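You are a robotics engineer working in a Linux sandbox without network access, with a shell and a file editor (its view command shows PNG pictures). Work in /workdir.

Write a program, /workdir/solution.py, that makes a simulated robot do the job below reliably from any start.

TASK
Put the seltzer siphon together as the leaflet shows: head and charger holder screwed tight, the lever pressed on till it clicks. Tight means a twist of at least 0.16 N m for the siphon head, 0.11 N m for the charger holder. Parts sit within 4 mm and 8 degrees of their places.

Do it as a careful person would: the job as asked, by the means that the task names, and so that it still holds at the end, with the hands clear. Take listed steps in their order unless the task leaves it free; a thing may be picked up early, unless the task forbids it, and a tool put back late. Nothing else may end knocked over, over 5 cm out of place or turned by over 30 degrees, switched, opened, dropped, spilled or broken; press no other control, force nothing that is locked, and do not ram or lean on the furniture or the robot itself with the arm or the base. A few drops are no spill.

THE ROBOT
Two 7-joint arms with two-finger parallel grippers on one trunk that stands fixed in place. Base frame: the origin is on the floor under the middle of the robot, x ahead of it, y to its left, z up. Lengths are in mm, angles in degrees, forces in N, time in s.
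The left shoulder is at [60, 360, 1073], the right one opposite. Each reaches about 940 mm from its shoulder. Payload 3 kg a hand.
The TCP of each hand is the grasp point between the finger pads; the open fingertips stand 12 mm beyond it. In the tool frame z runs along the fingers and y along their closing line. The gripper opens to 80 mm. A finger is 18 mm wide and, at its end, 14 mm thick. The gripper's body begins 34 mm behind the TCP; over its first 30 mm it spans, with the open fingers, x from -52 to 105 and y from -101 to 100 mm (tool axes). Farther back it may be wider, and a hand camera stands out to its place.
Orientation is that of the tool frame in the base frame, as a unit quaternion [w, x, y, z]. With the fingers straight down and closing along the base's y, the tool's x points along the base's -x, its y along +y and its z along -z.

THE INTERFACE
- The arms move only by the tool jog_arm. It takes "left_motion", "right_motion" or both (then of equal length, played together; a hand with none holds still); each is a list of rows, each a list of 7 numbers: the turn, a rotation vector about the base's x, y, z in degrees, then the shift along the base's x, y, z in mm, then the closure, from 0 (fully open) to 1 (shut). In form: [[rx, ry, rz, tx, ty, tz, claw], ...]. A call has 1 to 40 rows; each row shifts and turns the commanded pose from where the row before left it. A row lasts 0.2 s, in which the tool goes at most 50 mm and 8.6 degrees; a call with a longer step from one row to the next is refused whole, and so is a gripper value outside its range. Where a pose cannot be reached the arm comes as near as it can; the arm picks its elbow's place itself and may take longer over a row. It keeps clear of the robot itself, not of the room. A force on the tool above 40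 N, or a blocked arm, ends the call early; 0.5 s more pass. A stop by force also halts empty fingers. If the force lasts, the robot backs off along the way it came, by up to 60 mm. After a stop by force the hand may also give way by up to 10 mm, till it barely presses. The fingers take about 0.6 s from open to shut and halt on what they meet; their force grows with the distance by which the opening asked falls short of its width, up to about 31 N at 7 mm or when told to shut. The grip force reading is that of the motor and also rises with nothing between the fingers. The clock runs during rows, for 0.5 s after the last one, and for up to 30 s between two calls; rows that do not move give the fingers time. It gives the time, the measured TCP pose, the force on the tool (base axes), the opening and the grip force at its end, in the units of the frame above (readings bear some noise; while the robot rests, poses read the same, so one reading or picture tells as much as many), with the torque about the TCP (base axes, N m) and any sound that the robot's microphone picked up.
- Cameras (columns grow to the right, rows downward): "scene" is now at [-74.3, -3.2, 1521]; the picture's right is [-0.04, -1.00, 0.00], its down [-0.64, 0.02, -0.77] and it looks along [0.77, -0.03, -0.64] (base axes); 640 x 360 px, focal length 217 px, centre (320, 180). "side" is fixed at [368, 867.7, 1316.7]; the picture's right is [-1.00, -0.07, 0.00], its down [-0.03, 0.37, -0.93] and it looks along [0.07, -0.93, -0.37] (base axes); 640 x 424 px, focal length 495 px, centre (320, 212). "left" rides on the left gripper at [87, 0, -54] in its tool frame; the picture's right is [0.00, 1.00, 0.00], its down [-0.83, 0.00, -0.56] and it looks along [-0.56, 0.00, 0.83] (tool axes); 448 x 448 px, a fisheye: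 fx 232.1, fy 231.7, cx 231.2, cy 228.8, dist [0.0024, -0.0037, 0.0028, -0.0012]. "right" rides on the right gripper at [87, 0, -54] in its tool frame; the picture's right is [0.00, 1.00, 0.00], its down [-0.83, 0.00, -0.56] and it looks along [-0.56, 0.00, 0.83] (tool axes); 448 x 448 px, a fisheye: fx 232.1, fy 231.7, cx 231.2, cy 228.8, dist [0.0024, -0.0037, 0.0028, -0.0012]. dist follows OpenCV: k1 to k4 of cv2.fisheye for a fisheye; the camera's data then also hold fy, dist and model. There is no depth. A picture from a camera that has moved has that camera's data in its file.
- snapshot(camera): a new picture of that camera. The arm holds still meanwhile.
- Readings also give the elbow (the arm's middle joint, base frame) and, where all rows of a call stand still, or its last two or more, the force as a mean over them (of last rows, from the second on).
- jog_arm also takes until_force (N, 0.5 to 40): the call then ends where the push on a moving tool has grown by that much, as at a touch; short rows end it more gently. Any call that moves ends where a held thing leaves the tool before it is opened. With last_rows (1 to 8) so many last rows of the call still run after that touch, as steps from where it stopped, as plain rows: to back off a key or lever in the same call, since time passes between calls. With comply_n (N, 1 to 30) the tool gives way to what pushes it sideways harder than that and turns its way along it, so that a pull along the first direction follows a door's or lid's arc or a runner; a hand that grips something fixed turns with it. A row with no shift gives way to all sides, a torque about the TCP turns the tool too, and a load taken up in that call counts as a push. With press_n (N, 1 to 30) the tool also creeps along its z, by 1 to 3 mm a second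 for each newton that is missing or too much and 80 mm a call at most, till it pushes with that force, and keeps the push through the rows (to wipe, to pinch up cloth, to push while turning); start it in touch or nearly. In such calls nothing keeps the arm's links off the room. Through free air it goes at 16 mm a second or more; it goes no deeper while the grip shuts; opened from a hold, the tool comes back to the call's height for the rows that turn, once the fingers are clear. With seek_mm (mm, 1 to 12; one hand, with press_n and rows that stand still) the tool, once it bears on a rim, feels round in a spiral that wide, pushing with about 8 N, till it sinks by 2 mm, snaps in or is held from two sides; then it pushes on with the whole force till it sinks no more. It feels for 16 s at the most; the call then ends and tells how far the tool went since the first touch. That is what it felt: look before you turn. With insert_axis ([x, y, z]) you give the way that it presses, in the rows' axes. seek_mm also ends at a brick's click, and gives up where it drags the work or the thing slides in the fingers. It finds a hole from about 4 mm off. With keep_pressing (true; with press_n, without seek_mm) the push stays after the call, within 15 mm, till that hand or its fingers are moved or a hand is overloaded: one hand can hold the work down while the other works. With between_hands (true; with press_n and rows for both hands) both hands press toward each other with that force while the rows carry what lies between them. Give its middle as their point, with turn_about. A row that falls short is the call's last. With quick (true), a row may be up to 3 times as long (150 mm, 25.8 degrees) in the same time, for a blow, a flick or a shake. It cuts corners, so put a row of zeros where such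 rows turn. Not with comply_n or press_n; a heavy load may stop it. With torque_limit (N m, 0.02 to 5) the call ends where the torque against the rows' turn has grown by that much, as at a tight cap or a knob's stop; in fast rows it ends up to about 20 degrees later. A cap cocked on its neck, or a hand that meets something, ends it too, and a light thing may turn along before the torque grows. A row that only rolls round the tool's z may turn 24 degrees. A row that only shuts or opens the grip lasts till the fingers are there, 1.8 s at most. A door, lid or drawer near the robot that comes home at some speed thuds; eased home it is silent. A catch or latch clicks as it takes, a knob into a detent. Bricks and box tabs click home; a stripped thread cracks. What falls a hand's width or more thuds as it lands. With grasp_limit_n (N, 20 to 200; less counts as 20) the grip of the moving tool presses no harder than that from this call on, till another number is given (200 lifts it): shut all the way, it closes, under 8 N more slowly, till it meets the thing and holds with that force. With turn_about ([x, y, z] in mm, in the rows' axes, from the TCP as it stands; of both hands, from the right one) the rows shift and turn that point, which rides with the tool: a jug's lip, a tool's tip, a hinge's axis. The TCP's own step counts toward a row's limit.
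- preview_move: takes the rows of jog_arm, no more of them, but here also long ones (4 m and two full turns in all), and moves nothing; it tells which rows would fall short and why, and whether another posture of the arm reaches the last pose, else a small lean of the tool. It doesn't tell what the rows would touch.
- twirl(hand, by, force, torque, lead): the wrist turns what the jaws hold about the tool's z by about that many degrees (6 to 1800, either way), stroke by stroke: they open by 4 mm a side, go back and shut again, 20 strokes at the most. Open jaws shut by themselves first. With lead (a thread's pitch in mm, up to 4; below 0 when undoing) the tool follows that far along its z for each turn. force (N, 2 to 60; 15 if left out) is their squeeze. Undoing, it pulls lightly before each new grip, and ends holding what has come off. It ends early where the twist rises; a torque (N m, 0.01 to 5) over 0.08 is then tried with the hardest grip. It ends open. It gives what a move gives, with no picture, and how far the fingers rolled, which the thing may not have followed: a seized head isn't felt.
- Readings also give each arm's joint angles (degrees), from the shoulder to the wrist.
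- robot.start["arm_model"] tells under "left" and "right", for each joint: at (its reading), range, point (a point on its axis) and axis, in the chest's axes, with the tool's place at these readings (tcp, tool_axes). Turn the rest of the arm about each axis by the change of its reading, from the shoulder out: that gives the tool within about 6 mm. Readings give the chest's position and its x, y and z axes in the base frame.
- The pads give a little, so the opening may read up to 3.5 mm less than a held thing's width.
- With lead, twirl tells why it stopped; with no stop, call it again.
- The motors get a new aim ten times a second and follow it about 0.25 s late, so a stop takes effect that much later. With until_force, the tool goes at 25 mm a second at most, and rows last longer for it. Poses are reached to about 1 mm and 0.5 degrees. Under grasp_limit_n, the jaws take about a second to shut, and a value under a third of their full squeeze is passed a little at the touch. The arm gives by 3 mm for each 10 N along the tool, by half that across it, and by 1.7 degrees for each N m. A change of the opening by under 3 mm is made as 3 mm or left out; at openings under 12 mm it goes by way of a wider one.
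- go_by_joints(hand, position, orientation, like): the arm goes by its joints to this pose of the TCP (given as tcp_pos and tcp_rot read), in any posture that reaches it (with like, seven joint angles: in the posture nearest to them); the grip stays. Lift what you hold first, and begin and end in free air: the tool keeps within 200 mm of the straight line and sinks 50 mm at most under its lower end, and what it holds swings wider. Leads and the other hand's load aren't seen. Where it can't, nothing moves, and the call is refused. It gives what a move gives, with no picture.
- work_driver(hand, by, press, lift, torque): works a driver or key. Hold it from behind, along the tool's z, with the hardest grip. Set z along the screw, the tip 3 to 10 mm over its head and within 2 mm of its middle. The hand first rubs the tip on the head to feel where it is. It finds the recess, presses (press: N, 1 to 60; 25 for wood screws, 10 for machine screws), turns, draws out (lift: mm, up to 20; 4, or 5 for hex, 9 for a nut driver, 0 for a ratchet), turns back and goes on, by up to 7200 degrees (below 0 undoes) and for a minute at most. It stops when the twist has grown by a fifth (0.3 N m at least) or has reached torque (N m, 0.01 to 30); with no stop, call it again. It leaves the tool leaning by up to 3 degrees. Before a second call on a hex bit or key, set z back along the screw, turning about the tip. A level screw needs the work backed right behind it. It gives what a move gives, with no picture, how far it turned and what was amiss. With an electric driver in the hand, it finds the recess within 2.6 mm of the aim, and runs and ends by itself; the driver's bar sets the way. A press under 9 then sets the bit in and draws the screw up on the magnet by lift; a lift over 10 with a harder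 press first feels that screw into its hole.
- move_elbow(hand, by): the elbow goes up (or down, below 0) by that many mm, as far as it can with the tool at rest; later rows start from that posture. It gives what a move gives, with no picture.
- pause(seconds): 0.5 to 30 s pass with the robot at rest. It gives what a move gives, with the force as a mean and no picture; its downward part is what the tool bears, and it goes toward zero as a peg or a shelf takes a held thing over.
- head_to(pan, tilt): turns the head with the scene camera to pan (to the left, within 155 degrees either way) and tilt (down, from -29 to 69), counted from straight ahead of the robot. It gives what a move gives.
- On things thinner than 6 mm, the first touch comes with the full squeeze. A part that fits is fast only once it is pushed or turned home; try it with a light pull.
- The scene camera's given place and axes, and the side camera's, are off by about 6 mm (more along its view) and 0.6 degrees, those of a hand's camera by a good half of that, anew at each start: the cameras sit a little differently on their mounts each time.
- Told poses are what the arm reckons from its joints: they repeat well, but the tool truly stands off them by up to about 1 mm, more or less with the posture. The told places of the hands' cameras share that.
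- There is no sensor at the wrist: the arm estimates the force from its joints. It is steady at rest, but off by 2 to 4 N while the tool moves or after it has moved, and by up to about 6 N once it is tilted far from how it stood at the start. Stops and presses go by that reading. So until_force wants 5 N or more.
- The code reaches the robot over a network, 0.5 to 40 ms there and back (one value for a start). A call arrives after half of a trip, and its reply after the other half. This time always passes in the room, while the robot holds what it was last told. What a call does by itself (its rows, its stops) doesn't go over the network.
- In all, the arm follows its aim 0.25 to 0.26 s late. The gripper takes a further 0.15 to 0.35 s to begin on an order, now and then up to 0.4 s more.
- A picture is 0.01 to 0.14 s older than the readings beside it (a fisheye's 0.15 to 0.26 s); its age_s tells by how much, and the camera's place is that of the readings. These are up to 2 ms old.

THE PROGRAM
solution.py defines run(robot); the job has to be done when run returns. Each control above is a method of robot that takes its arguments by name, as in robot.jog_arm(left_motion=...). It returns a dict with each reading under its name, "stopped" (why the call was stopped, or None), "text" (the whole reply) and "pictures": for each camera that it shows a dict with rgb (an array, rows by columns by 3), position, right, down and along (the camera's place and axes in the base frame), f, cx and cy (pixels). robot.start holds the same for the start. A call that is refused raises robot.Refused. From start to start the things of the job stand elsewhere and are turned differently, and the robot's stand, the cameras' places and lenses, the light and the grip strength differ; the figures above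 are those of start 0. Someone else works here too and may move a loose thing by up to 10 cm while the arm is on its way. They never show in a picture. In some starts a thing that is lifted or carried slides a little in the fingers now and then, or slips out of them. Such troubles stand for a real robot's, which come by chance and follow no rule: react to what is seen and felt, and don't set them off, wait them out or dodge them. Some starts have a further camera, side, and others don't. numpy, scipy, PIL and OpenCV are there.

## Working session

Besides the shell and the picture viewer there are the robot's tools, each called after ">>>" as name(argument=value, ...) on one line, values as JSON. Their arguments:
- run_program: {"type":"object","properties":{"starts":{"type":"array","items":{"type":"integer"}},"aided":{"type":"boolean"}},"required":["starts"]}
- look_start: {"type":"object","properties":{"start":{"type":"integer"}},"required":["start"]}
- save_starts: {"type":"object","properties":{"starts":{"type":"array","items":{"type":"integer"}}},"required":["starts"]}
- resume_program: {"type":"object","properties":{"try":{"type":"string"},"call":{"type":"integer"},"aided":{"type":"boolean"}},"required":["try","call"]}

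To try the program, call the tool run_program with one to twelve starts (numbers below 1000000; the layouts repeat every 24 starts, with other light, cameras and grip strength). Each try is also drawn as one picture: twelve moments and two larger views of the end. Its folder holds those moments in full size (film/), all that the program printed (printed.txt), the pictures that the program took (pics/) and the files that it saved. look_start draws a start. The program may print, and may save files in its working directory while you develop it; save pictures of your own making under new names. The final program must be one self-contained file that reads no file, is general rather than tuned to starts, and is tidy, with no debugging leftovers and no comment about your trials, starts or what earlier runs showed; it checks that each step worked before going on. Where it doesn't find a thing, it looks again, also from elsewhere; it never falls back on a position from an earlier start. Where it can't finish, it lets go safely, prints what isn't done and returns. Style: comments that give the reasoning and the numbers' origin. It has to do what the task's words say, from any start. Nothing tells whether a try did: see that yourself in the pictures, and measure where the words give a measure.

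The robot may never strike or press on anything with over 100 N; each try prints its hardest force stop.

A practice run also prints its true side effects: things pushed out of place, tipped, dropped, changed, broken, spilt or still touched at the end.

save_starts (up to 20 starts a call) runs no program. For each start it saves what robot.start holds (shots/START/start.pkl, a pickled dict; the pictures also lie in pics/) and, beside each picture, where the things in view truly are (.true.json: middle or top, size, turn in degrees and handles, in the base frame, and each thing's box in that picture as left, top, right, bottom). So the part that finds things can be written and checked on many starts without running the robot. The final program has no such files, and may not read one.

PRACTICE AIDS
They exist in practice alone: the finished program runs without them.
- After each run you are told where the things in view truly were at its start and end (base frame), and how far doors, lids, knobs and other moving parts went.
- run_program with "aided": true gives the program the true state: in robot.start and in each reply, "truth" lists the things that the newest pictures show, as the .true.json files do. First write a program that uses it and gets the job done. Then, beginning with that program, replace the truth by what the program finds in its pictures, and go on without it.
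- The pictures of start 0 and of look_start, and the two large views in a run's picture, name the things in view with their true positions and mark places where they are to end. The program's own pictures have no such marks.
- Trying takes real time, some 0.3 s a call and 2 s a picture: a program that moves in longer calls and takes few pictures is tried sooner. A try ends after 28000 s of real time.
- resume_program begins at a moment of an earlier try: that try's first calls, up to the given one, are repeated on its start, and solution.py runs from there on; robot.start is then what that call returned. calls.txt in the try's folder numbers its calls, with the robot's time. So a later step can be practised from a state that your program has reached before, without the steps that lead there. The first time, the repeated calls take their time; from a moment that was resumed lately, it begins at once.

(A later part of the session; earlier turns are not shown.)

>>> run_program(starts=[135,138,139,140,144,145,146,147], aided=true)

```text
start 135: the program ran to its end; ended at 656 s after 350 calls; force stops 0; side effects: none; picture: runs/042_start135/film.png
truly, at the start (base frame, mm): siphon body middle [609.0, 29.0, 819.0], turned 158.0 degrees; neck sleeve middle [829.0, 264.0, 779.0], turned -110.0 degrees; red seal middle [688.0, 117.0, 752.0], turned -123.0 degrees; riser tube middle [810.0, 213.0, 825.0], turned -110.0 degrees; soda charger middle [741.0, -28.0, 762.0], turned 37.0 degrees; siphon head middle [666.0, -334.0, 762.0], turned 151.0 degrees; siphon lever middle [626.0, -127.0, 738.0], turned 175.0 degrees; charger holder middle [827.0, 41.0, 746.0], turned 137.0 degrees; gold-rimmed coupe middle [735.0, 455.0, 774.0], turned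 -90.0 degrees; dark shelf ring middle [660.0, -500.0, 747.0], turned -90.0 degrees; shelf rest middle [660.0, -500.0, 736.0], turned -90.0 degrees; gold-rimmed coupe middle [635.0, 550.0, 774.0], turned -90.0 degrees; gold-rimmed coupe middle [735.0, 550.0, 774.0], turned -90.0 degrees; drying block middle [810.0, 213.0, 750.0], turned -110.0 degrees; drying peg middle [688.0, 117.0, 743.0], turned -123.0 degrees; pale shelf ring middle [840.0, -500.0, 747.0], turned -90.0 degrees
truly, at the end (base frame, mm): siphon body middle [600.0, -19.0, 819.0], turned 154.0 degrees; neck sleeve middle [600.0, -19.0, 882.0], turned -113.0 degrees; red seal middle [599.0, -21.0, 914.0], turned -119.0 degrees; riser tube middle [600.0, -20.0, 846.0], turned -74.0 degrees; soda charger middle [618.0, -54.0, 950.0], turned 64.0 degrees; siphon head middle [589.0, -40.0, 928.0], turned -153.0 degrees; siphon lever middle [618.0, -9.0, 959.0], turned -152.0 degrees; charger holder middle [618.0, -54.0, 962.0], turned 87.0 degrees; gold-rimmed coupe middle [635.0, 550.0, 774.0], turned -90.0 degrees; dark shelf ring middle [660.0, -500.0, 747.0], turned -90.0 degrees; gold-rimmed coupe middle [735.0, 455.0, 774.0], turned -90.0 degrees; shelf rest middle [660.0, -500.0, 736.0], turned -90.0 degrees; gold-rimmed coupe middle [735.0, 550.0, 774.0], turned -90.0 degrees; gold-rimmed coupe middle [635.0, 645.0, 774.0], turned -90.0 degrees
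The siphon is put together.

start 138: the program ran to its end; ended at 726 s after 382 calls; force stops 0; side effects: none; picture: runs/042_start138/film.png
truly, at the start (base frame, mm): siphon body middle [658.0, 66.0, 819.0], turned 74.0 degrees; neck sleeve middle [812.0, 189.0, 779.0], turned -80.0 degrees; red seal middle [739.0, 145.0, 752.0], turned -104.0 degrees; riser tube middle [822.0, 135.0, 825.0], turned -80.0 degrees; soda charger middle [775.0, 16.0, 762.0], turned -93.0 degrees; siphon head middle [697.0, -265.0, 762.0], turned 176.0 degrees; siphon lever middle [730.0, -132.0, 738.0], turned -171.0 degrees; charger holder middle [809.0, -61.0, 746.0], turned 70.0 degrees; gold-rimmed coupe middle [735.0, 455.0, 774.0], turned -90.0 degrees; gold-rimmed coupe middle [635.0, 550.0, 774.0], turned -90.0 degrees; gold-rimmed coupe middle [735.0, 550.0, 774.0], turned -90.0 degrees; drying peg middle [739.0, 145.0, 743.0], turned -104.0 degrees; gold-rimmed coupe middle [635.0, 645.0, 774.0], turned -90.0 degrees; gold-rimmed coupe middle [835.0, 550.0, 774.0], turned -90.0 degrees
truly, at the end (base frame, mm): siphon body middle [613.0, 40.0, 819.0], turned 68.0 degrees; neck sleeve middle [613.0, 41.0, 882.0], turned -88.0 degrees; red seal middle [612.0, 39.0, 914.0], turned -88.0 degrees; riser tube middle [614.0, 39.0, 846.0], turned -86.0 degrees; soda charger middle [580.0, 18.0, 950.0], turned -145.0 degrees; siphon head middle [591.0, 48.0, 928.0], turned 124.0 degrees; siphon lever middle [625.0, 22.0, 959.0], turned 124.0 degrees; charger holder middle [580.0, 18.0, 962.0], turned -126.0 degrees; gold-rimmed coupe middle [635.0, 550.0, 774.0], turned -90.0 degrees; dark shelf ring middle [660.0, -500.0, 747.0], turned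 -90.0 degrees; gold-rimmed coupe middle [735.0, 455.0, 774.0], turned -90.0 degrees; shelf rest middle [660.0, -500.0, 736.0], turned -90.0 degrees; gold-rimmed coupe middle [735.0, 550.0, 774.0], turned -90.0 degrees; gold-rimmed coupe middle [635.0, 645.0, 774.0], turned -90.0 degrees
lever: the lever isn't where it was
The siphon is put together.

start 139: the program ran to its end; ended at 669 s after 349 calls; force stops 0; side effects: none; picture: runs/042_start139/film.png
truly, at the start (base frame, mm): siphon body middle [766.0, -73.0, 819.0], turned -71.0 degrees; neck sleeve middle [825.0, 164.0, 779.0], turned -95.0 degrees; red seal middle [683.0, 36.0, 752.0], turned -65.0 degrees; riser tube middle [821.0, 109.0, 825.0], turned -95.0 degrees; soda charger middle [756.0, 0.0, 762.0], turned -44.0 degrees; siphon head middle [783.0, -221.0, 762.0], turned -50.0 degrees; siphon lever middle [586.0, -20.0, 738.0], turned -65.0 degrees; charger holder middle [877.0, -224.0, 746.0], turned -104.0 degrees; drying peg middle [683.0, 36.0, 743.0], turned -65.0 degrees
truly, at the end (base frame, mm): siphon body middle [596.0, 145.0, 819.0], turned -70.0 degrees; neck sleeve middle [596.0, 145.0, 882.0], turned -80.0 degrees; red seal middle [594.0, 145.0, 914.0], turned -41.0 degrees; riser tube middle [596.0, 145.0, 846.0], turned -103.0 degrees; soda charger middle [619.0, 177.0, 950.0], turned -36.0 degrees; siphon head middle [620.0, 145.0, 928.0], turned -36.0 degrees; siphon lever middle [579.0, 157.0, 959.0], turned -35.0 degrees; charger holder middle [619.0, 177.0, 962.0], turned -106.0 degrees; gold-rimmed coupe middle [635.0, 550.0, 774.0], turned -90.0 degrees; dark shelf ring middle [660.0, -500.0, 747.0], turned -90.0 degrees; gold-rimmed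 coupe middle [735.0, 455.0, 774.0], turned -90.0 degrees; shelf rest middle [660.0, -500.0, 736.0], turned -90.0 degrees; gold-rimmed coupe middle [735.0, 550.0, 774.0], turned -90.0 degrees; gold-rimmed coupe middle [635.0, 645.0, 774.0], turned -90.0 degrees
The siphon is put together.

start 140: the program ran to its end; ended at 1120 s after 901 calls; force stops 0; side effects: ss lever is still touched; picture: runs/042_start140/film.png
truly, at the start (base frame, mm): siphon body middle [655.0, 142.0, 819.0], turned 11.0 degrees; neck sleeve middle [811.0, 208.0, 779.0], turned -89.0 degrees; red seal middle [652.0, -35.0, 752.0], turned -119.0 degrees; riser tube middle [812.0, 153.0, 825.0], turned -89.0 degrees; soda charger middle [737.0, -158.0, 762.0], turned -101.0 degrees; siphon head middle [808.0, -130.0, 762.0], turned 91.0 degrees; siphon lever middle [746.0, -367.0, 738.0], turned -90.0 degrees; charger holder middle [840.0, -378.0, 746.0], turned -142.0 degrees; drying peg middle [652.0, -35.0, 743.0], turned -119.0 degrees; gold-rimmed coupe middle [735.0, 355.0, 774.0], turned -90.0 degrees; drying block middle [812.0, 153.0, 750.0], turned -89.0 degrees; gold-rimmed coupe middle [635.0, 450.0, 774.0], turned -90.0 degrees
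truly, at the end (base frame, mm): siphon body middle [598.0, 141.0, 819.0], turned 7.0 degrees; neck sleeve middle [598.0, 141.0, 882.0], turned -92.0 degrees; red seal middle [596.0, 142.0, 914.0], turned -137.0 degrees; riser tube middle [597.0, 142.0, 846.0], turned -97.0 degrees; soda charger middle [737.0, -158.0, 762.0], turned -101.0 degrees; siphon head middle [575.0, 149.0, 928.0], turned 125.0 degrees; siphon lever middle [608.0, 123.0, 970.0], turned 124.0 degrees; charger holder middle [840.0, -378.0, 746.0], turned -142.0 degrees; drying peg middle [652.0, -35.0, 743.0], turned -119.0 degrees; drying block middle [812.0, 153.0, 750.0], turned -89.0 degrees; gold-rimmed coupe middle [735.0, 355.0, 774.0], turned -90.0 degrees; gold-rimmed coupe middle [635.0, 450.0, 774.0], turned -90.0 degrees; gold-rimmed coupe middle [735.0, 450.0, 774.0], turned -90.0 degrees; gold-rimmed coupe middle [835.0, 450.0, 774.0], turned -90.0 degrees
lever: the right hand didn't arrive: stopped in row 19 (right hand): the held thing left the tool; the commanded pose is now the measured one
lever: the lever doesn't go down to its seat
lever: the lever doesn't go down to its seat
lever: the lever doesn't go down to its seat
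lever: the lever doesn't go down to its seat
lever: the lever doesn't go down to its seat
CRASH e 2143, in call
    if _S['calls'] > 900: raise RuntimeError('dev cap')
                          ^^^^^^^^^^^^^^^^^^^^^^^^^^^^^
RuntimeError: dev cap

start 144: the program ran to its end; ended at 768 s after 398 calls; force stops 0; side effects: none; picture: runs/042_start144/film.png
truly, at the start (base frame, mm): siphon body middle [806.0, -127.0, 819.0], turned 88.0 degrees; neck sleeve middle [830.0, 164.0, 779.0], turned -88.0 degrees; red seal middle [718.0, -38.0, 752.0], turned -102.0 degrees; riser tube middle [831.0, 109.0, 825.0], turned -88.0 degrees; soda charger middle [701.0, 162.0, 762.0], turned -98.0 degrees; siphon head middle [845.0, -272.0, 762.0], turned 6.0 degrees; siphon lever middle [708.0, -306.0, 738.0], turned -167.0 degrees; charger holder middle [841.0, -32.0, 746.0], turned 176.0 degrees; dark shelf ring middle [710.0, -650.0, 747.0], turned -90.0 degrees; shelf rest middle [710.0, -650.0, 736.0], turned -90.0 degrees; drying peg middle [718.0, -38.0, 743.0], turned -102.0 degrees
truly, at the end (base frame, mm): siphon body middle [648.0, 100.0, 819.0], turned 84.0 degrees; neck sleeve middle [649.0, 99.0, 882.0], turned -102.0 degrees; riser tube middle [649.0, 99.0, 846.0], turned -101.0 degrees; soda charger middle [628.0, 134.0, 950.0], turned -85.0 degrees; siphon head middle [658.0, 122.0, 928.0], turned 31.0 degrees; siphon lever middle [630.0, 89.0, 959.0], turned 31.0 degrees; charger holder middle [628.0, 134.0, 962.0], turned -99.0 degrees; gold-rimmed coupe middle [685.0, 400.0, 774.0], turned -90.0 degrees; gold-rimmed coupe middle [685.0, 495.0, 774.0], turned -90.0 degrees; gold-rimmed coupe middle [785.0, 400.0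, 774.0], turned -90.0 degrees; gold-rimmed coupe middle [785.0, 495.0, 774.0], turned -90.0 degrees; gold-rimmed coupe middle [785.0, 305.0, 774.0], turned -90.0 degrees
lever: the lever isn't where it was
The siphon is put together.

start 145: the program ran to its end; ended at 689 s after 367 calls; force stops 0; side effects: none; picture: runs/042_start145/film.png
truly, at the start (base frame, mm): siphon body middle [680.0, 179.0, 819.0], turned -62.0 degrees; neck sleeve middle [824.0, 193.0, 779.0], turned -81.0 degrees; red seal middle [607.0, 28.0, 752.0], turned -105.0 degrees; riser tube middle [832.0, 139.0, 825.0], turned -81.0 degrees; soda charger middle [782.0, -88.0, 762.0], turned -5.0 degrees; siphon head middle [728.0, -274.0, 762.0], turned 157.0 degrees; siphon lever middle [875.0, -193.0, 738.0], turned -82.0 degrees; charger holder middle [777.0, -379.0, 746.0], turned -56.0 degrees; gold-rimmed coupe middle [635.0, 450.0, 774.0], turned -90.0 degrees; gold-rimmed coupe middle [735.0, 355.0, 774.0], turned -90.0 degrees; drying peg middle [607.0, 28.0, 743.0], turned -105.0 degrees
truly, at the end (base frame, mm): siphon body middle [597.0, -78.0, 819.0], turned -62.0 degrees; neck sleeve middle [597.0, -79.0, 882.0], turned -73.0 degrees; red seal middle [597.0, -78.0, 914.0], turned -112.0 degrees; riser tube middle [598.0, -77.0, 846.0], turned -98.0 degrees; soda charger middle [573.0, -109.0, 951.0], turned 82.0 degrees; siphon head middle [574.0, -77.0, 928.0], turned 143.0 degrees; siphon lever middle [615.0, -91.0, 959.0], turned 144.0 degrees; charger holder middle [573.0, -110.0, 962.0], turned -117.0 degrees; gold-rimmed coupe middle [635.0, 450.0, 774.0], turned -90.0 degrees; gold-rimmed coupe middle [635.0, 545.0, 774.0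], turned -90.0 degrees; gold-rimmed coupe middle [735.0, 355.0, 774.0], turned -90.0 degrees; gold-rimmed coupe middle [735.0, 450.0, 774.0], turned -90.0 degrees; gold-rimmed coupe middle [735.0, 545.0, 774.0], turned -90.0 degrees; dark shelf ring middle [660.0, -600.0, 747.0], turned -90.0 degrees; shelf rest middle [660.0, -600.0, 736.0], turned -90.0 degrees
The siphon is put together.

start 146: the program ran to its end; ended at 927 s after 503 calls; force stops 0; side effects: none; picture: runs/042_start146/film.png
truly, at the start (base frame, mm): siphon body middle [597.0, -19.0, 819.0], turned -67.0 degrees; neck sleeve middle [845.0, 64.0, 779.0], turned -102.0 degrees; red seal middle [726.0, 55.0, 752.0], turned -76.0 degrees; riser tube middle [835.0, 9.0, 825.0], turned -102.0 degrees; soda charger middle [676.0, -171.0, 762.0], turned -17.0 degrees; siphon head middle [724.0, -83.0, 762.0], turned -166.0 degrees; siphon lever middle [817.0, -146.0, 738.0], turned 74.0 degrees; charger holder middle [788.0, -219.0, 746.0], turned 162.0 degrees; gold-rimmed coupe middle [735.0, 305.0, 774.0], turned -90.0 degrees; drying peg middle [726.0, 55.0, 743.0], turned -76.0 degrees; gold-rimmed coupe middle [635.0, 400.0, 774.0], turned -90.0 degrees
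truly, at the end (base frame, mm): siphon body middle [595.0, 183.0, 819.0], turned -82.0 degrees; neck sleeve middle [596.0, 183.0, 882.0], turned -114.0 degrees; red seal middle [595.0, 182.0, 914.0], turned -77.0 degrees; riser tube middle [596.0, 182.0, 846.0], turned -109.0 degrees; soda charger middle [600.0, 143.0, 950.0], turned -42.0 degrees; siphon head middle [578.0, 167.0, 928.0], turned -173.0 degrees; siphon lever middle [616.0, 185.0, 959.0], turned -173.0 degrees; charger holder middle [600.0, 143.0, 962.0], turned -92.0 degrees; gold-rimmed coupe middle [635.0, 400.0, 774.0], turned -90.0 degrees; gold-rimmed coupe middle [635.0, 495.0, 774.0], turned -90.0 degrees; gold-rimmed coupe middle [735.0, 400.0, 774.0], turned -90.0 degrees; gold-rimmed coupe middle [735.0, 495.0, 774.0], turned -90.0 degrees; gold-rimmed coupe middle [735.0, 305.0, 774.0], turned -90.0 degrees
charger: the left hand didn't arrive: stopped in row 13 (left hand): the held thing left the tool; the commanded pose is now the measured one
charger: the charger didn't come up
The siphon is put together.

start 147: the program ran to its end; ended at 651 s after 353 calls; force stops 0; side effects: none; picture: runs/042_start147/film.png
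truly, at the start (base frame, mm): siphon body middle [609.0, 140.0, 819.0], turned 47.0 degrees; neck sleeve middle [815.0, 179.0, 779.0], turned -112.0 degrees; red seal middle [632.0, -2.0, 752.0], turned -83.0 degrees; riser tube middle [796.0, 127.0, 825.0], turned -112.0 degrees; soda charger middle [880.0, -133.0, 762.0], turned 17.0 degrees; siphon head middle [718.0, -53.0, 762.0], turned 93.0 degrees; siphon lever middle [752.0, -198.0, 738.0], turned 179.0 degrees; charger holder middle [747.0, -333.0, 746.0], turned -111.0 degrees; gold-rimmed coupe middle [635.0, 450.0, 774.0], turned -90.0 degrees; gold-rimmed coupe middle [735.0, 355.0, 774.0], turned -90.0 degrees; drying peg middle [632.0, -2.0, 743.0], turned -83.0 degrees
truly, at the end (base frame, mm): siphon body middle [612.0, 138.0, 819.0], turned 42.0 degrees; neck sleeve middle [611.0, 138.0, 882.0], turned -108.0 degrees; red seal middle [611.0, 137.0, 914.0], turned -77.0 degrees; riser tube middle [612.0, 136.0, 846.0], turned -121.0 degrees; soda charger middle [573.0, 140.0, 950.0], turned 27.0 degrees; siphon head middle [600.0, 158.0, 928.0], turned 87.0 degrees; siphon lever middle [611.0, 117.0, 959.0], turned 86.0 degrees; charger holder middle [573.0, 140.0, 962.0], turned -52.0 degrees; gold-rimmed coupe middle [635.0, 450.0, 774.0], turned -90.0 degrees; gold-rimmed coupe middle [635.0, 545.0, 774.0], turned -90.0 degrees; gold-rimmed coupe middle [735.0, 355.0, 774.0], turned -90.0 degrees; gold-rimmed coupe middle [735.0, 450.0, 774.0], turned -90.0 degrees; gold-rimmed coupe middle [735.0, 545.0, 774.0], turned -90.0 degrees; dark shelf ring middle [660.0, -600.0, 747.0], turned -90.0 degrees; shelf rest middle [660.0, -600.0, 736.0], turned -90.0 degrees
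The siphon is put together.
```

```bash
cd /workdir/dev; python3 sum.py 042 140 146 138 144 | cut -c1-200 | head -150
```

```text
start138 |bot:l v |sle:l v29.2 |sea:l v10.5 |tub:l v-0.2 |hea:r v6.4 723[0.02,0.45,0.12] |lev:r <c203 the lever isn't where it was> |lev:r v3.6 v-2.5 |cha:l v-0.4 |hol:r v |hol:r v4.6 conf(k67 holder 
start140 |bot:l v |sle:l v29.7 |sea:r v9.1 |tub:l v0.2 |hea:r v5.9 724[0.23,0.43,0.83,0.22] |lev:r !c207(r stopped in row 19 (right hand): the held thing left the tool; the commanded pose is now the m
start144 |bot:r v |sle:l v29.1 |sea:r v10.2 |tub:l v-0.6 |hea:r v6.5 726[0.2,0.37,0.46,0.45,0.47,0.46,0.45,0.15] 729[0.19,0.42,0.69,0.09] |lev:r <c214 the lever isn't where it was> |lev:r slid(k50 0 -
start146 |bot:l v |sle:l slid(k13 -15 -15 -1 -16 16 0) v21.6 |sea:l v10.7 |tub:r v-1.6 insp(tub [-2.1  0.8 -2.2] t0 0.60) |hea:l v12.9 slid(k34 1 -1 1 -4 -4 -2) v21.3 v7.2 736[0.14,0.38,0.62,0.15] |le
```

```bash
cd /workdir; cat src/g_job.py
```

```text
# ---------------------------------------------------------------------------- handling the parts

class Grip(NamedTuple):
    """A way to take a part. Point and lines are in the part's own frame."""
    point: tuple  # what comes between the pads
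    depth: float  # how far that is beyond the TCP; the pads end at 12
    width: float  # what the opening then reads
    lines: tuple  # the directions in which the jaws may close
    tilts: tuple  # how far the hand may lean, about that direction
    spare: float = 22.0  # how much wider the jaws open
    final: bool = True  # whether it can put the part on, or only bring it within better reach

    @property
    def opening(self):
        return min(self.width + self.spare, 80)


def level(*yaws):
    return tuple(tuple(turn(z=yaw)[:3, 0]) for yaw in yaws)


AROUND, ENDWISE = level(*range(0, 360, 15)), ((0, 0, 1), (0, 0, -1))
STEEP, LEANING = (0, 12, -12), (0, 12, -12, 24, -24, 35, -35)
SLANTED = LEANING + (45, -45, 55, -55)
# From the side, with 10 mm between camera and bench and between gripper and spout.
HOLD = Grip((0, 0, 99), 6, 61.4, AROUND, (75,))
# Each part is taken as deeply as its seat allows, so that it can slide a little and still be held.
GRIPS = {
    "bottle": [HOLD, Grip((0, 0, 168), 2, 34.7, AROUND, LEANING)],
    "sleeve": [Grip((0, 0, 40), 4, 25.3, AROUND, SLANTED, spare=26),  # under the flange
               Grip((0, 0, 11), 5, 25.3, AROUND, SLANTED, final=False),
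               Grip((0, 0, 29.5), 3, 59, ENDWISE, LEANING, spare=12, final=False)],
    "seal": [Grip((0, 0, 2.5), 1, 31.9, AROUND, STEEP),
             Grip((0, 0, 2.5), 6, 31.9, level(*range(0, 360, 12)), LEANING, spare=12, final=False)],
    # By the stub, to push it home. The corners of leaning fingers have to clear the flange.
    "tube": [Grip((0, 0, 171), 6, 11.2, AROUND, STEEP),
             Grip((0, 0, 174), 6, 11.2, AROUND, SLANTED[len(STEEP):]),
             Grip((0, 0, 120), 6, 7.5, AROUND, STEEP, final=False)],
    "head": [Grip((0, 0, 29.5), 3, 45.9, level(43, 137, 223, 317), LEANING),  # past its spout
             Grip((0, 0, 8), 5, 47.8, AROUND, SLANTED, final=False),
             Grip((0, SOCKET, 34), 3, 23.8, level(0, 180), SLANTED, final=False),
             Grip((38, 0, 37), 4, 8.2, level(90, 270), SLANTED, final=False)],
    "lever": [Grip((0, 0, 8), 6, 18.3, level(90, 270), LEANING),
              Grip((-21, 0, 6), 8, 61.5, level(0, 180), SLANTED, spare=12, final=False),
              Grip((-24, 0, 5.5), 8, 9.4, ENDWISE, LEANING, final=False)],
    "charger": [Grip((0, 0, 44), 3, 17.4, AROUND, SLANTED),
                Grip((0, 0, 33), 6, 17.4, AROUND, LEANING, spare=12, final=False),
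                Grip((0, 0, 32.5), 5, 65, ENDWISE, LEANING, spare=12, final=False)],
    "holder": [Grip((0, 0, 37), 3.5, 31.3, AROUND, SLANTED),
               Grip((0, 0, 30), 7, 31.3, AROUND, LEANING, spare=10, final=False),
               Grip((0, 0, 11), 5, 31.3, AROUND, SLANTED, spare=12, final=False),
               # End to end, and off the axis, since a finger would fit into the bore.
               *(Grip((0, y, 28.5), 3.5, 57, ENDWISE, LEANING, spare=12, final=False)
                 for y in (9, -9))],
}
FINAL_GRIPS = {name: [grip for grip in grips if grip.final] for name, grips in GRIPS.items()}
# For screwing the hand is upright, and on the holder the fingers go round above the lever.
SCREW_GRIPS = {"head": GRIPS["head"][0]._replace(tilts=(0,), point=(0, 0, 32)),
               "holder": GRIPS["holder"][0]._replace(tilts=(0,), point=(0, 0, 47))}


class Seat(NamedTuple):
    """Where and how a part goes on. Heights are counted from its place in the finished siphon."""
    base: str
    point: tuple  # that place, in the frame of the base
    stops: tuple  # the heights at which it is lined up, each 5 mm before a rim has to pass another
    entered: float  # it has to get this low to count as being on
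    rest: float = 0.0  # where it sits at first: on the start of its thread, if it has one
    rim: float = -np.inf  # the fingertips stop at this height, short of a rim below them


SEATS = {
    "sleeve": Seat("bottle", (0, 0, 123), (60,), 45, rim=59),  # it slides the rest of the way
    "seal": Seat("bottle", (0, 0, 182), (20,), 19, rim=1),
    "tube": Seat("seal", (0, 0, -155), (165,), 4),
    "head": Seat("bottle", (0, 0, 166), (44, 29), 9, rest=6.4),
    "lever": Seat("head", (0, 0, 54), (15,), 6),
    "charger": Seat("head", (0, SOCKET, 22), (33,), 10),
    "holder": Seat("head", (0, SOCKET, 37), (55, 18), 8, rest=4.3),
}
CLEAR = 20.0  # a part arrives this far above its first stop, in case it has slid on the way
TOUCH = 7.0  # N: the least that stands out from the force reading's error
PUSH = 31.0  # N: push fits take 25 at the most


class Plan(NamedTuple):
    cost: float = np.inf
    hand: str = None
    grip: Grip = None
    grasp: np.ndarray = None  # the tool's pose in the part's frame
    place: np.ndarray = None


COST = operator.attrgetter("cost")


def slant(tools):
    """The cost of leaning: a hand that points straight down is the most exact."""
    tilt = np.degrees(np.arccos(np.clip(-tools[..., 2, 2], -1, 1)))
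    return (tilt / 30) ** 2 + (np.maximum(tilt - 60, 0) / 5) ** 2


def stretch(points):
    """The cost of working over these points. Straight down, a hand reaches out by 770 mm."""
    far = np.max([length((points - SHOULDERS[hand])[:, :2]) for hand in HANDS], 0)
    return (np.maximum(far - 690, 0) / 30) ** 2


def tip_height(tools, opening):
    corners = [(x, side * (opening / 2 + 12), 12, 1) for x in (9, -9) for side in (1, -1)]
    return (tools[..., 2, :] @ np.transpose(corners)).min(-1)


def off_bench(tools, grip):
    """The lift, if any, that keeps the fingertips 2 mm over the bench."""
    return np.maximum(TABLE + 2 - tip_height(tools, grip.opening), 0)


def grasps(grip, pose):
    """The tool poses that take a part, which has this pose, with this grip."""
    lines, tools = np.array(grip.lines) @ pose[:3, :3].T, []
    if grip.lines is AROUND and 10 < lean(pose) < 170:
        lines = np.outer((1, -1), np.cross(pose[:3, 2], UP))
    for line, tilt in itertools.product(lines, grip.tilts):
        slope = math.degrees(math.atan2(line[2], length(line[:2])))
        if abs(slope) < 22:
            tool = (shift(*carried(pose, grip.point)) @ turn(z=heading(line) - 90) @ turn(x=slope)
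                    @ turn(y=180 - tilt) @ shift(z=-grip.depth))
            tools.append(shift(z=off_bench(tool, grip)) @ tool)
    return np.reshape(tools, (-1, 4, 4))


def approach(grip, tools):
    """From where the hand comes to a grasp: from above the low things, or from the side."""
    if grip is HOLD:
        return -60 * unit(tools[..., :3, 2] * (1, 1, 0))
    return np.maximum(TABLE + 90 - tools[..., 2, 3:], 45) * UP


def hover(name):
    """How high a thing is carried over the bench. If the bottle slips, it has to land upright."""
    return 8 if name == "bottle" else 15


def all_round(pose, step=20):
    """The pose, turned to all sides about the vertical through its origin."""
    there = shift(*pose[:3, 3])
    return np.array([there @ turn(z=yaw) @ inverse(there) @ pose for yaw in range(0, 360, step)])


def tipped(name, rest, pose):
    """A way to rest, tipped toward the pose. Let go like that, the part ends the turn by itself.

    Head and lever right themselves from 36 degrees, and return to a side from 30.
    """
    axis = unit(np.cross(rest[:3, :3] @ pose[2, :3], UP))
    return grounded(name, turn(*(30 if lean(rest) < 1 else 20) * axis) @ rest)


class Handling(Bench):
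    """Takes parts up and sets them down."""

    def __init__(self, robot):
        super().__init__(robot)
        # For each hand: the move that gets it clear of what it is at, and how it grips.
        self.retreats, self.grips = dict.fromkeys(HANDS), dict.fromkeys(HANDS, HOLD)
        self.mishaps = []  # the grips and tool poses of grasps that didn't work out

    def group(self, name):
        return self.siphon if name == "bottle" else [self.things[name]]

    def supports(self, body):
        return [other for other in self.standing(body) if other.covers(body.middle)]

    @contextlib.contextmanager
    def without(self, bodies):
        """For planning with things that will be elsewhere by then."""
        known = self.things
        self.things = {name: body for name, body in known.items() if body not in bodies}
        yield
        self.things = known

    def picks(self, group, grips):
        """The ways to take the group by its first body, the best one first."""
        pose, picks = group[0].pose, []
        for hand, grip in itertools.product(HANDS, grips):
            tools = grasps(grip, pose)
            costs = slant(tools) + self.rate(hand, tools, grip.opening,
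                                             group + self.supports(group[0]), approach(grip, tools))
            for failed in (tool for its, tool in self.mishaps if its is grip and len(tools)):
                costs += (8 * ramp(length(turn_between(failed, tools)), 50, 0)
                          + 4 * (abs(tools[:, 2, 2] - failed[2, 2]) < 0.01))
            picks += [Plan(cost, hand, grip, inverse(pose) @ tool)
                      for cost, tool in zip(costs, tools) if cost < np.inf]
        return sorted(picks, key=COST)

    def plan(self, name, pose, grips, places, lift, aim=(), extra=0.0):
        """The best way to take a part from the pose to one of the places, coming from above."""
        group, best, tried = self.group(name), Plan(), set()
        there = [Body(body.shape, pose @ inverse(group[0].pose) @ body.pose) for body in group]
        extra = extra + length(turn_between(pose, places)) / 150  # turning it takes time
        # Where any turn of the part's axis will do, grasps that differ by such a turn end alike.
        telling = 2 if len(places) > 1 and max(map(lean, places)) < 1 else slice(3)
        with self.without(group):
            for pick in self.picks(there, grips):
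                kind = (pick.hand, pick.grip, *pick.grasp[telling, :3].round(2).flat)
                if kind not in tried and not self.held(pick.hand):
                    tried.add(kind)
                    whole = self.placing(pick, places, lift, aim, extra, best.cost)
                    best = min(best, whole, key=COST)
        return best

    def placing(self, pick, places, lift, aim=(), extra=0.0, to_beat=np.inf):
        """The plan, carried on to the best of the places."""
        # Where the fingertips get to the bench first, the part is let go that much too high.
        drops, places = off_bench(places @ pick.grasp, pick.grip), np.array(places)
        places[:, 2, 3] += drops
        tools, extra = places @ pick.grasp, extra + drops
        # With its camera toward its own shoulder the wrist has the most room to turn.
        outward = unit((tools[:, :3, 3] - SHOULDERS[pick.hand]) * (1, 1, 0))
        costs = pick.cost + extra + slant(tools) + (1 + (tools[:, :3, 0] * outward).sum(1)) / 2
        costs[(costs >= min(to_beat, BARRED)) | (abs(tools[:, 2, 1]) > 0.5)] = np.inf
        open_ = np.isfinite(costs)
        costs[open_] += self.rate(pick.hand, tools[open_], pick.grip.opening, aim, lift * UP)
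        return pick._replace(cost=costs.min(), place=places[costs.argmin()])

    def close_on(self, name, hand, grip, grasp):
        """Brings the hand to the grasp and shuts it."""
        body = self.things[name]
        aim = [body, *self.supports(body), *(self.siphon if name in self.built else ())]
        self.grips[hand], self.closure[hand] = grip, 1 - grip.opening / 80
        back = shift(*approach(grip, body.pose @ grasp))
        self.travel(hand, back @ body.pose @ grasp, aim, rest=2)
        self.confirm(name, hand)
        self.retreats[hand] = back
        self.slide(hand, back @ body.pose @ grasp)

        def require(condition, trouble):
            if not condition:
                self.mishaps.append((grip, body.pose @ grasp))
                raise Trouble(trouble)

        require(not self.slide(hand, body.pose @ grasp, 5, until_force=10, rest=1),
                f"the hand met something on its way to the {name}")
        if name not in self.built:
            self.refit(name, hand)  # a loose part may be moved up to the last moment
        self.slide(hand, body.pose @ grasp)
        require(self.short_of(hand, body.pose @ grasp) < 3, f"the hand can't get to the {name}")
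        self.grip(hand, 0)
        # The pads give, and most of all where only their tips reach a flat part.
        require(-5 < self.opening(hand) - grip.width < 2.8,
                f"the fingers didn't close on the {name} as they should")

    def take(self, name, plan):
        self.close_on(name, plan.hand, plan.grip, plan.grasp)
        self.grasps[plan.hand], change = plan.grasp, inverse(self.things[name].pose @ plan.grasp)
        for body in self.group(name):
            body.pose, body.hand = change @ body.pose, plan.hand

    def has_hold(self, hand):
        """Fingers that have lost their part are shut, or on their way there with no force."""
        squeezing = self.opening(hand) > 3 and self.now[hand + "_grip_force"] > 5
        return squeezing and bool(self.held(hand))

    def check_hold(self, hand):
        if not self.has_hold(hand):
            raise Trouble("the part has slipped out of the fingers")

    def lift(self, name, plan):
        """Takes the part and lifts it clear of what it stood in or on."""
        body = self.things[name]
        top = cloud(self.supports(body))[:, 2].max(initial=TABLE) if name != "bottle" else TABLE
        height = top - cloud([body])[:, 2].min() + hover(name)
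        self.take(name, plan)
        if self.rise(plan.hand, height, 10):
            raise Trouble(f"the {name} didn't come up")
        self.retreats[plan.hand] = None
        self.check_hold(plan.hand)

    def carry(self, name, place):
        """Takes a thing to this place at 150 mm a second; the tall bottle goes half as fast."""
        body = self.things[name]
        self.travel(body.hand, place @ inverse(body.pose), step=15 if name == "bottle" else 30)
        self.check_hold(body.hand)

    def let_go(self, hand):
        """Opens the hand and draws it back. What it had stays where it is."""
        for body in self.held(hand):
            body.pose, body.hand = self.pose(hand) @ body.pose, None
        if self.closure[hand] == 1:
            self.grip(hand, max(self.grips[hand].opening, self.opening(hand) + 10))
        self.draw_back(hand)

    def draw_back(self, hand):
        back, self.retreats[hand] = self.retreats[hand], None
        if back is not None and self.slide(hand, back @ self.pose(hand), 12, rest=1):
            raise Trouble(f"the {hand} hand is caught")

    def sink(self, hand, by, force=TOUCH):
        """Straight down, ever more slowly, till the force is met. Tells whether it was."""
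        shares = 1 - np.linspace(1, 0, np.clip(math.ceil(by / 1.5), 1, 40) + 1)[1:] ** 1.5
< truncated lines 303-466 >
...t_down(name, plan)
            self.confirm(name, plan.hand)
            self.park(plan.hand)

    def seat(self, name, pose=None):
        """The part's place on the siphon. All but the lever keep the turn that they come with."""
        place = self.things[SEATS[name].base].pose @ shift(*SEATS[name].point)
        if name == "lever" or pose is None:
            return place
        return shift(*place[:3, 3]) @ turn(z=heading(pose[:3, 0]))

    def fetch(self, name):
        """Gets the part into a hand and over its seat. Returns that hand."""
        lift = SEATS[name].stops[0] + CLEAR
        for moves_left in (3, 2, 1, 0):
            body = self.things[name]
            seats = all_round(self.seat(name), 360 if name == "lever" else 20)
            plan = (self.placing(self.holding(name), seats, lift, self.siphon) if body.hand else
                    self.plan(name, body.pose, FINAL_GRIPS[name], seats, lift, self.siphon))
            if body.hand or plan.cost < 12 or not moves_left:
                break
            detour = self.detour(name, seats, lift)
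            if detour.cost + 3 >= plan.cost:
                break
            self.lift(name, detour)
            self.set_down(name, detour)
            self.park(detour.hand)
        if plan.cost == np.inf:
            if body.hand:
                self.put_aside(name)
            raise Trouble(f"no hand can put the {name} on")
        if not body.hand:
            self.lift(name, plan)
        self.carry(name, shift(z=lift) @ plan.place)
        return plan.hand

    def height(self, name):
        """How far the part is above its seat."""
        body = self.things[name]
        pose = self.pose(body.hand) @ body.pose if body.hand else body.pose
        return pose[2, 3] - self.seat(name)[2, 3]

    def line_up(self, name, hand, within, aside=(0, 0)):
        """Looks and corrects till the part hangs straight over its seat."""
        body = self.things[name]
        for looks in range(5):
            self.check_hold(hand)
            self.sight(hand, body)
            pose = self.pose(hand) @ body.pose
            goal = shift(*aside, self.height(name)) @ self.seat(name, pose)
            if self.slide(hand, goal @ inverse(body.pose), 5, 2):
                break
            if length(goal[:3, 3] - pose[:3, 3]) < within + 0.3 * looks:
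                return
        raise Trouble(f"the {name} can't be lined up")

    def insert(self, name, hand):
        """Lines the part up and lowers it, a little to a side each time that it lands on a rim."""
        stops = SEATS[name].stops
        lower = {"tube": self.push_tube, "lever": self.push_lever}.get(name, self.lay_on)
        for aside in PECKS:
            for stop in stops:
                self.line_up(name, hand, 5)
                if self.rise(hand, stop - self.height(name), 4, until_force=8, rest=2):
                    raise Trouble(f"the {name} met something above its seat")
            self.line_up(name, hand, 1, aside)
            if lower(name, hand):
                return
            self.rise(hand, stops[0] + CLEAR - self.height(name), 8, rest=2)
        raise Trouble(f"the {name} doesn't go down to its seat")

    def lay_on(self, name, hand):
        """Lowers the part gently. Like the two pushes, it tells whether the part has entered."""
        room = tip_height(self.pose(hand), self.opening(hand)) - self.seat(name)[2, 3]
        self.sink(hand, np.clip(room - SEATS[name].rim, 1, self.height(name) + overshoot(TOUCH)))
        return self.height(name) < SEATS[name].entered

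    def push_tube(self, name, hand):
        """Pushes the tube through the seal in one go, and draws both to the bottle's middle.

        Where the seal lay far to a side, only a second push gets the tube into the sleeve.
        """
        for _ in range(2):
            self.sink(hand, self.height(name) + overshoot(PUSH), PUSH)
            stub = carried(self.pose(hand) @ self.things[name].pose, SHAPES[name].top)
            self.slide(hand, shift(*self.seat("seal")[:2, 3] - stub[:2]) @ self.pose(hand), 2)
            if self.height(name) < SEATS[name].entered:
                self.things["seal"].pose = self.seat("seal")
                return True
        return False

    def push_lever(self, name, hand):
        """Sets the lever on its pin and looks before it pushes: a miss could upset the siphon."""
        self.sink(hand, self.height(name) - 3)  # to just short of the catch
        self.sight(hand, self.things[name])
        pose = self.pose(hand) @ self.things[name].pose
        x, y, z = (pose - self.seat(name))[:3, 3]
        if math.hypot(x, y) > 2.5 or z > SEATS[name].entered or lean(pose) > 8:
            return False
        self.sink(hand, z + overshoot(PUSH), PUSH)
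        return True

    def bring(self, name):
        """Takes the part to its seat and lets go of it. Returns the hand, which is above it."""
        hand, body, stop = self.fetch(name), self.things[name], SEATS[name].stops[0]
        self.watch(OTHER[hand], self.seat(name)[:3, 3] + stop * UP, self.height(name))
        above, self.heard = self.pose(hand), ""
        try:
            self.insert(name, hand)
        finally:
            self.retreats[hand] = shift(z=(above - self.pose(hand))[2, 3])
        self.retreats[hand] = shift(*-50 * self.pose(hand)[:3, 2])
        self.let_go(hand)
        body.pose = shift(z=SEATS[name].rest) @ self.seat(name, body.pose)
        return hand

    def press_lever(self, hand):
        """Presses on the hub with the shut fingertips, harder than the pads could hold it."""
        lever, aim = self.things["lever"], [self.things["lever"], *self.siphon]
        tools = all_round(tool_pose(carried(lever.pose, lever.shape.top + (15 + 12) * UP)))
        costs = self.rate(hand, tools, 0, aim) + length(turn_between(self.pose(hand), tools)) / 90
        self.closure[hand] = 1.0
        self.travel(hand, tools[costs.argmin()], aim, rest=2)
        self.retreats[hand] = shift(z=45)
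        self.sink(hand, 15 + overshoot(PUSH + 2), PUSH + 2)
        self.draw_back(hand)
        self.grip(hand, 80)
        if not self.clicked:
            raise Trouble("the lever didn't click")

    def sits(self, name, pictures, height=0.0):
        """Whether the pictures show the part on its seat, at this height.

        A fit holds a part more exactly than a picture tells, so it is then taken to be right
        there. Only the seal lies loose, and may be off to a side.
        """
        body, others, point = self.things[name], self.standing(), SHAPES[name].top
        spread = [11, 11, 1, 0, 0, 0] if name == "seal" else [2, 2, 4, 0, 0, 14 * (name == "lever")]
        search(pictures, lambda _: [body], Play([body], spread), others, 1500)
        fit(pictures, [body], [Play([body], [2, 2, 2, 1, 1, 3], shift(*carried(body.pose, point)))],
            others, (3, 2))
        if agreement(pictures, body, others) < STILL_THERE:
            if name not in self.built:
                del self.things[name]
            raise Trouble(f"the {name} isn't to be seen on the siphon")
        due = shift(z=height) @ self.seat(name, body.pose)
        if name == "seal":
            due[:2, 3] = body.pose[:2, 3]
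        x, y, z = carried(body.pose, point) - carried(due, point)
        if math.hypot(x, y, max(z, 0)) > 3.8 or length(turn_between(due, body.pose)) > 7:
            return False
        body.pose = due
        return True

    def view(self, name):
        """Pictures of the part's seat from two sides."""
        for hand in HANDS:
            self.watch(hand, carried(self.seat(name), SHAPES[name].top))
        return self.sight("left")

    def put(self, name):
        rest, hand = SEATS[name].rest, "left"
        # After a trouble the part may be there already. A lever that has clicked has to stay,
        # since a pull on it would lift the siphon.
        caught = name == "lever" and self.clicked
        if not (self.on_siphon(name) and (caught or self.sits(name, self.view(name), rest))):
            self.park_both()
            hand = self.bring(name)
        if name == "lever":
            if not self.clicked:
                self.press_lever(hand)
        elif not self.sits(name, self.sight(hand), rest):
            raise Trouble(f"the {name} doesn't sit in its place")
        self.built.append(name)
        for hidden in {"head": ("sleeve", "seal", "tube"), "holder": ("charger",)}.get(name, ()):
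            del self.things[hidden]

    @property
    def clicked(self):
        return "snap" in self.heard or "click" in self.heard

    def screw(self, name):
        """One hand holds the bottle and the other turns the part, stroke by stroke."""
        bottle = self.things["bottle"]
        if self.hold_for(name, bottle.pose).cost == np.inf:
            self.make_room("bottle", staying=np.inf)
        hold = self.hold_for(name, bottle.pose)
        if hold.cost == np.inf:
            raise Trouble("the bottle can't be held where it stands")
        self.close_on("bottle", hold.hand, HOLD, hold.grasp)
        if not any(self.stroke(name, OTHER[hold.hand]) for _ in range(7)):
            raise Trouble(f"the {name} doesn't get tight")
        self.park(OTHER[hold.hand])
        self.let_go(hold.hand)

    def twist(self, hand):
        """The twist between the two hands, counted against clockwise turning."""
        return (self.now[hand + "_moment"][2] - self.now[OTHER[hand] + "_moment"][2]) / 2

    def roll(self, name, hand, by, step, **options):
        """Turns the gripped part clockwise, by step a row. Returns why it stopped."""
        before, body = self.pose(hand), self.things[name]
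        stopped = self.slide(hand, before @ turn(z=by), swing=step, **options)
        done = -turn_between(before, self.pose(hand))[2]
        self.turned[name] += done
        lead = min(done / THREAD * SEATS[name].rest, self.height(name))
        body.pose = body.pose @ turn(z=-done) @ shift(z=-lead)
        return stopped

    def stroke(self, name, hand):
        """Grips the part, turns it by 190 degrees at most and lets go. Tells whether it's tight."""
        grip, pose = SCREW_GRIPS[name], self.things[name].pose
        self.close_on(name, hand, grip, inverse(pose) @ stroke_poses(name, hand, pose)[0])
        idle = borne = self.twist(hand)
        for _ in range(2):
            # The stop comes 0.25 s late, so the end of the thread is met slowly.
            step = 6 if self.turned[name] + 95 < THREAD - 45 else 2.4
            if self.roll(name, hand, 95, step, press_n=4, torque_limit=0.42):
                for _ in range(6):  # a stop takes the load off, and may be the reading's noise
                    self.roll(name, hand, 1.5, 1, rest=2)
                    borne = self.twist(hand)
                    if borne - idle > TIGHT + 0.1:
                        break
                break
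        if borne == idle:
            self.rise(hand, 2)  # takes the push off, or the hand would drop as it opens
        self.grip(hand, grip.opening)
        # The reading's error depends on the posture, so the twist is what goes on letting go.
        tight = min(borne - idle, borne - self.twist(hand)) > TIGHT
        self.draw_back(hand)
        return tight

    def check(self, name):
        """Looks the siphon over from two sides: nothing may stand proud or askew."""
        pictures = self.view(name)
        for part in self.built[1:]:
            if part in self.things and not self.sits(part, pictures):
                raise Trouble(f"the {part} doesn't sit in its place")

    def free_hands(self, name):
        """Draws both hands back, the upper one first. One that carries a part keeps it."""
        for hand in sorted(HANDS, key=lambda each: -self.pose(each)[2, 3]):
            load = [each for each in ("bottle", name) if self.things.get(each) in self.held(hand)]
            if self.has_hold(hand):
                self.draw_back(hand)
                if "bottle" in load:
                    self.put_aside("bottle")
            else:
                self.retreats[hand] = (shift(*approach(self.grips[hand], self.pose(hand)))
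                                       if load and self.retreats[hand] is None
                                       else self.retreats[hand])
                self.let_go(hand)
                if "bottle" in load:
                    self.rest_on_bench("bottle")
                elif load:
                    del self.things[name]
        self.park_both()

    def recover(self, name):
        """Gets the hands clear and looks at the bench anew."""
        self.free_hands(name)
        missing = self.survey([name] if self.calibrated else LANDMARKS + LOOSE)
        self.vain_searches += name in missing or "bottle" in missing
        if "bottle" in missing:
            raise Trouble("the bottle is nowhere to be seen")
        if name in missing:
            # From above, a part that has fallen into its seat is hard to tell.
            self.things[name] = Body(SHAPES[name], shift(z=SEATS[name].rest) @ self.seat(name))
        elif name != "bottle" and not self.on_siphon(name):
            self.make_room("bottle", staying=-6)

    def attempt(self, step, name):
        """Tries a step up to seven times, with a new look after each trouble."""
        self.vain_searches = 0
        for tries in range(7):
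            try:
                if tries or name not in self.things:
                    self.recover(name)
                self.park_both()
                step(self, name)
                return True
            except (Trouble, self.robot.Refused) as trouble:
                print(f"{name}: {trouble}")
            if self.vain_searches > 2:
                break
        return False

    def leave(self, name):
        """Lays down what a hand still has and takes both hands away."""
        try:
            self.free_hands(name)
            if name in self.things and self.things[name].hand:
                self.put_aside(name)
                self.park_both()
        except (Trouble, self.robot.Refused) as trouble:
            print(f"The hands aren't clear: {trouble}")


STEPS = {
    "stand the body in the clear": (Job.make_room, "bottle"),
    "put the sleeve in": (Job.put, "sleeve"),
    "lay the seal on": (Job.put, "seal"),
    "push the riser tube in": (Job.put, "tube"),
    "set the head on": (Job.put, "head"),
    "screw the head tight": (Job.screw, "head"),
    "press the lever on": (Job.put, "lever"),
    "put the charger in": (Job.put, "charger"),
    "set the holder on": (Job.put, "holder"),
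    "screw the holder tight": (Job.screw, "holder"),
    "see that all sits in its place": (Job.check, "lever"),
}


def run(robot):
    job, to_do = Job(robot), list(STEPS)
    while to_do and job.attempt(*STEPS[to_do[0]]):
        to_do.pop(0)
    job.leave(STEPS[to_do[0]][1] if to_do else "bottle")
    print("Not done: " + "; ".join(to_do) if to_do else "The siphon is put together.")
```

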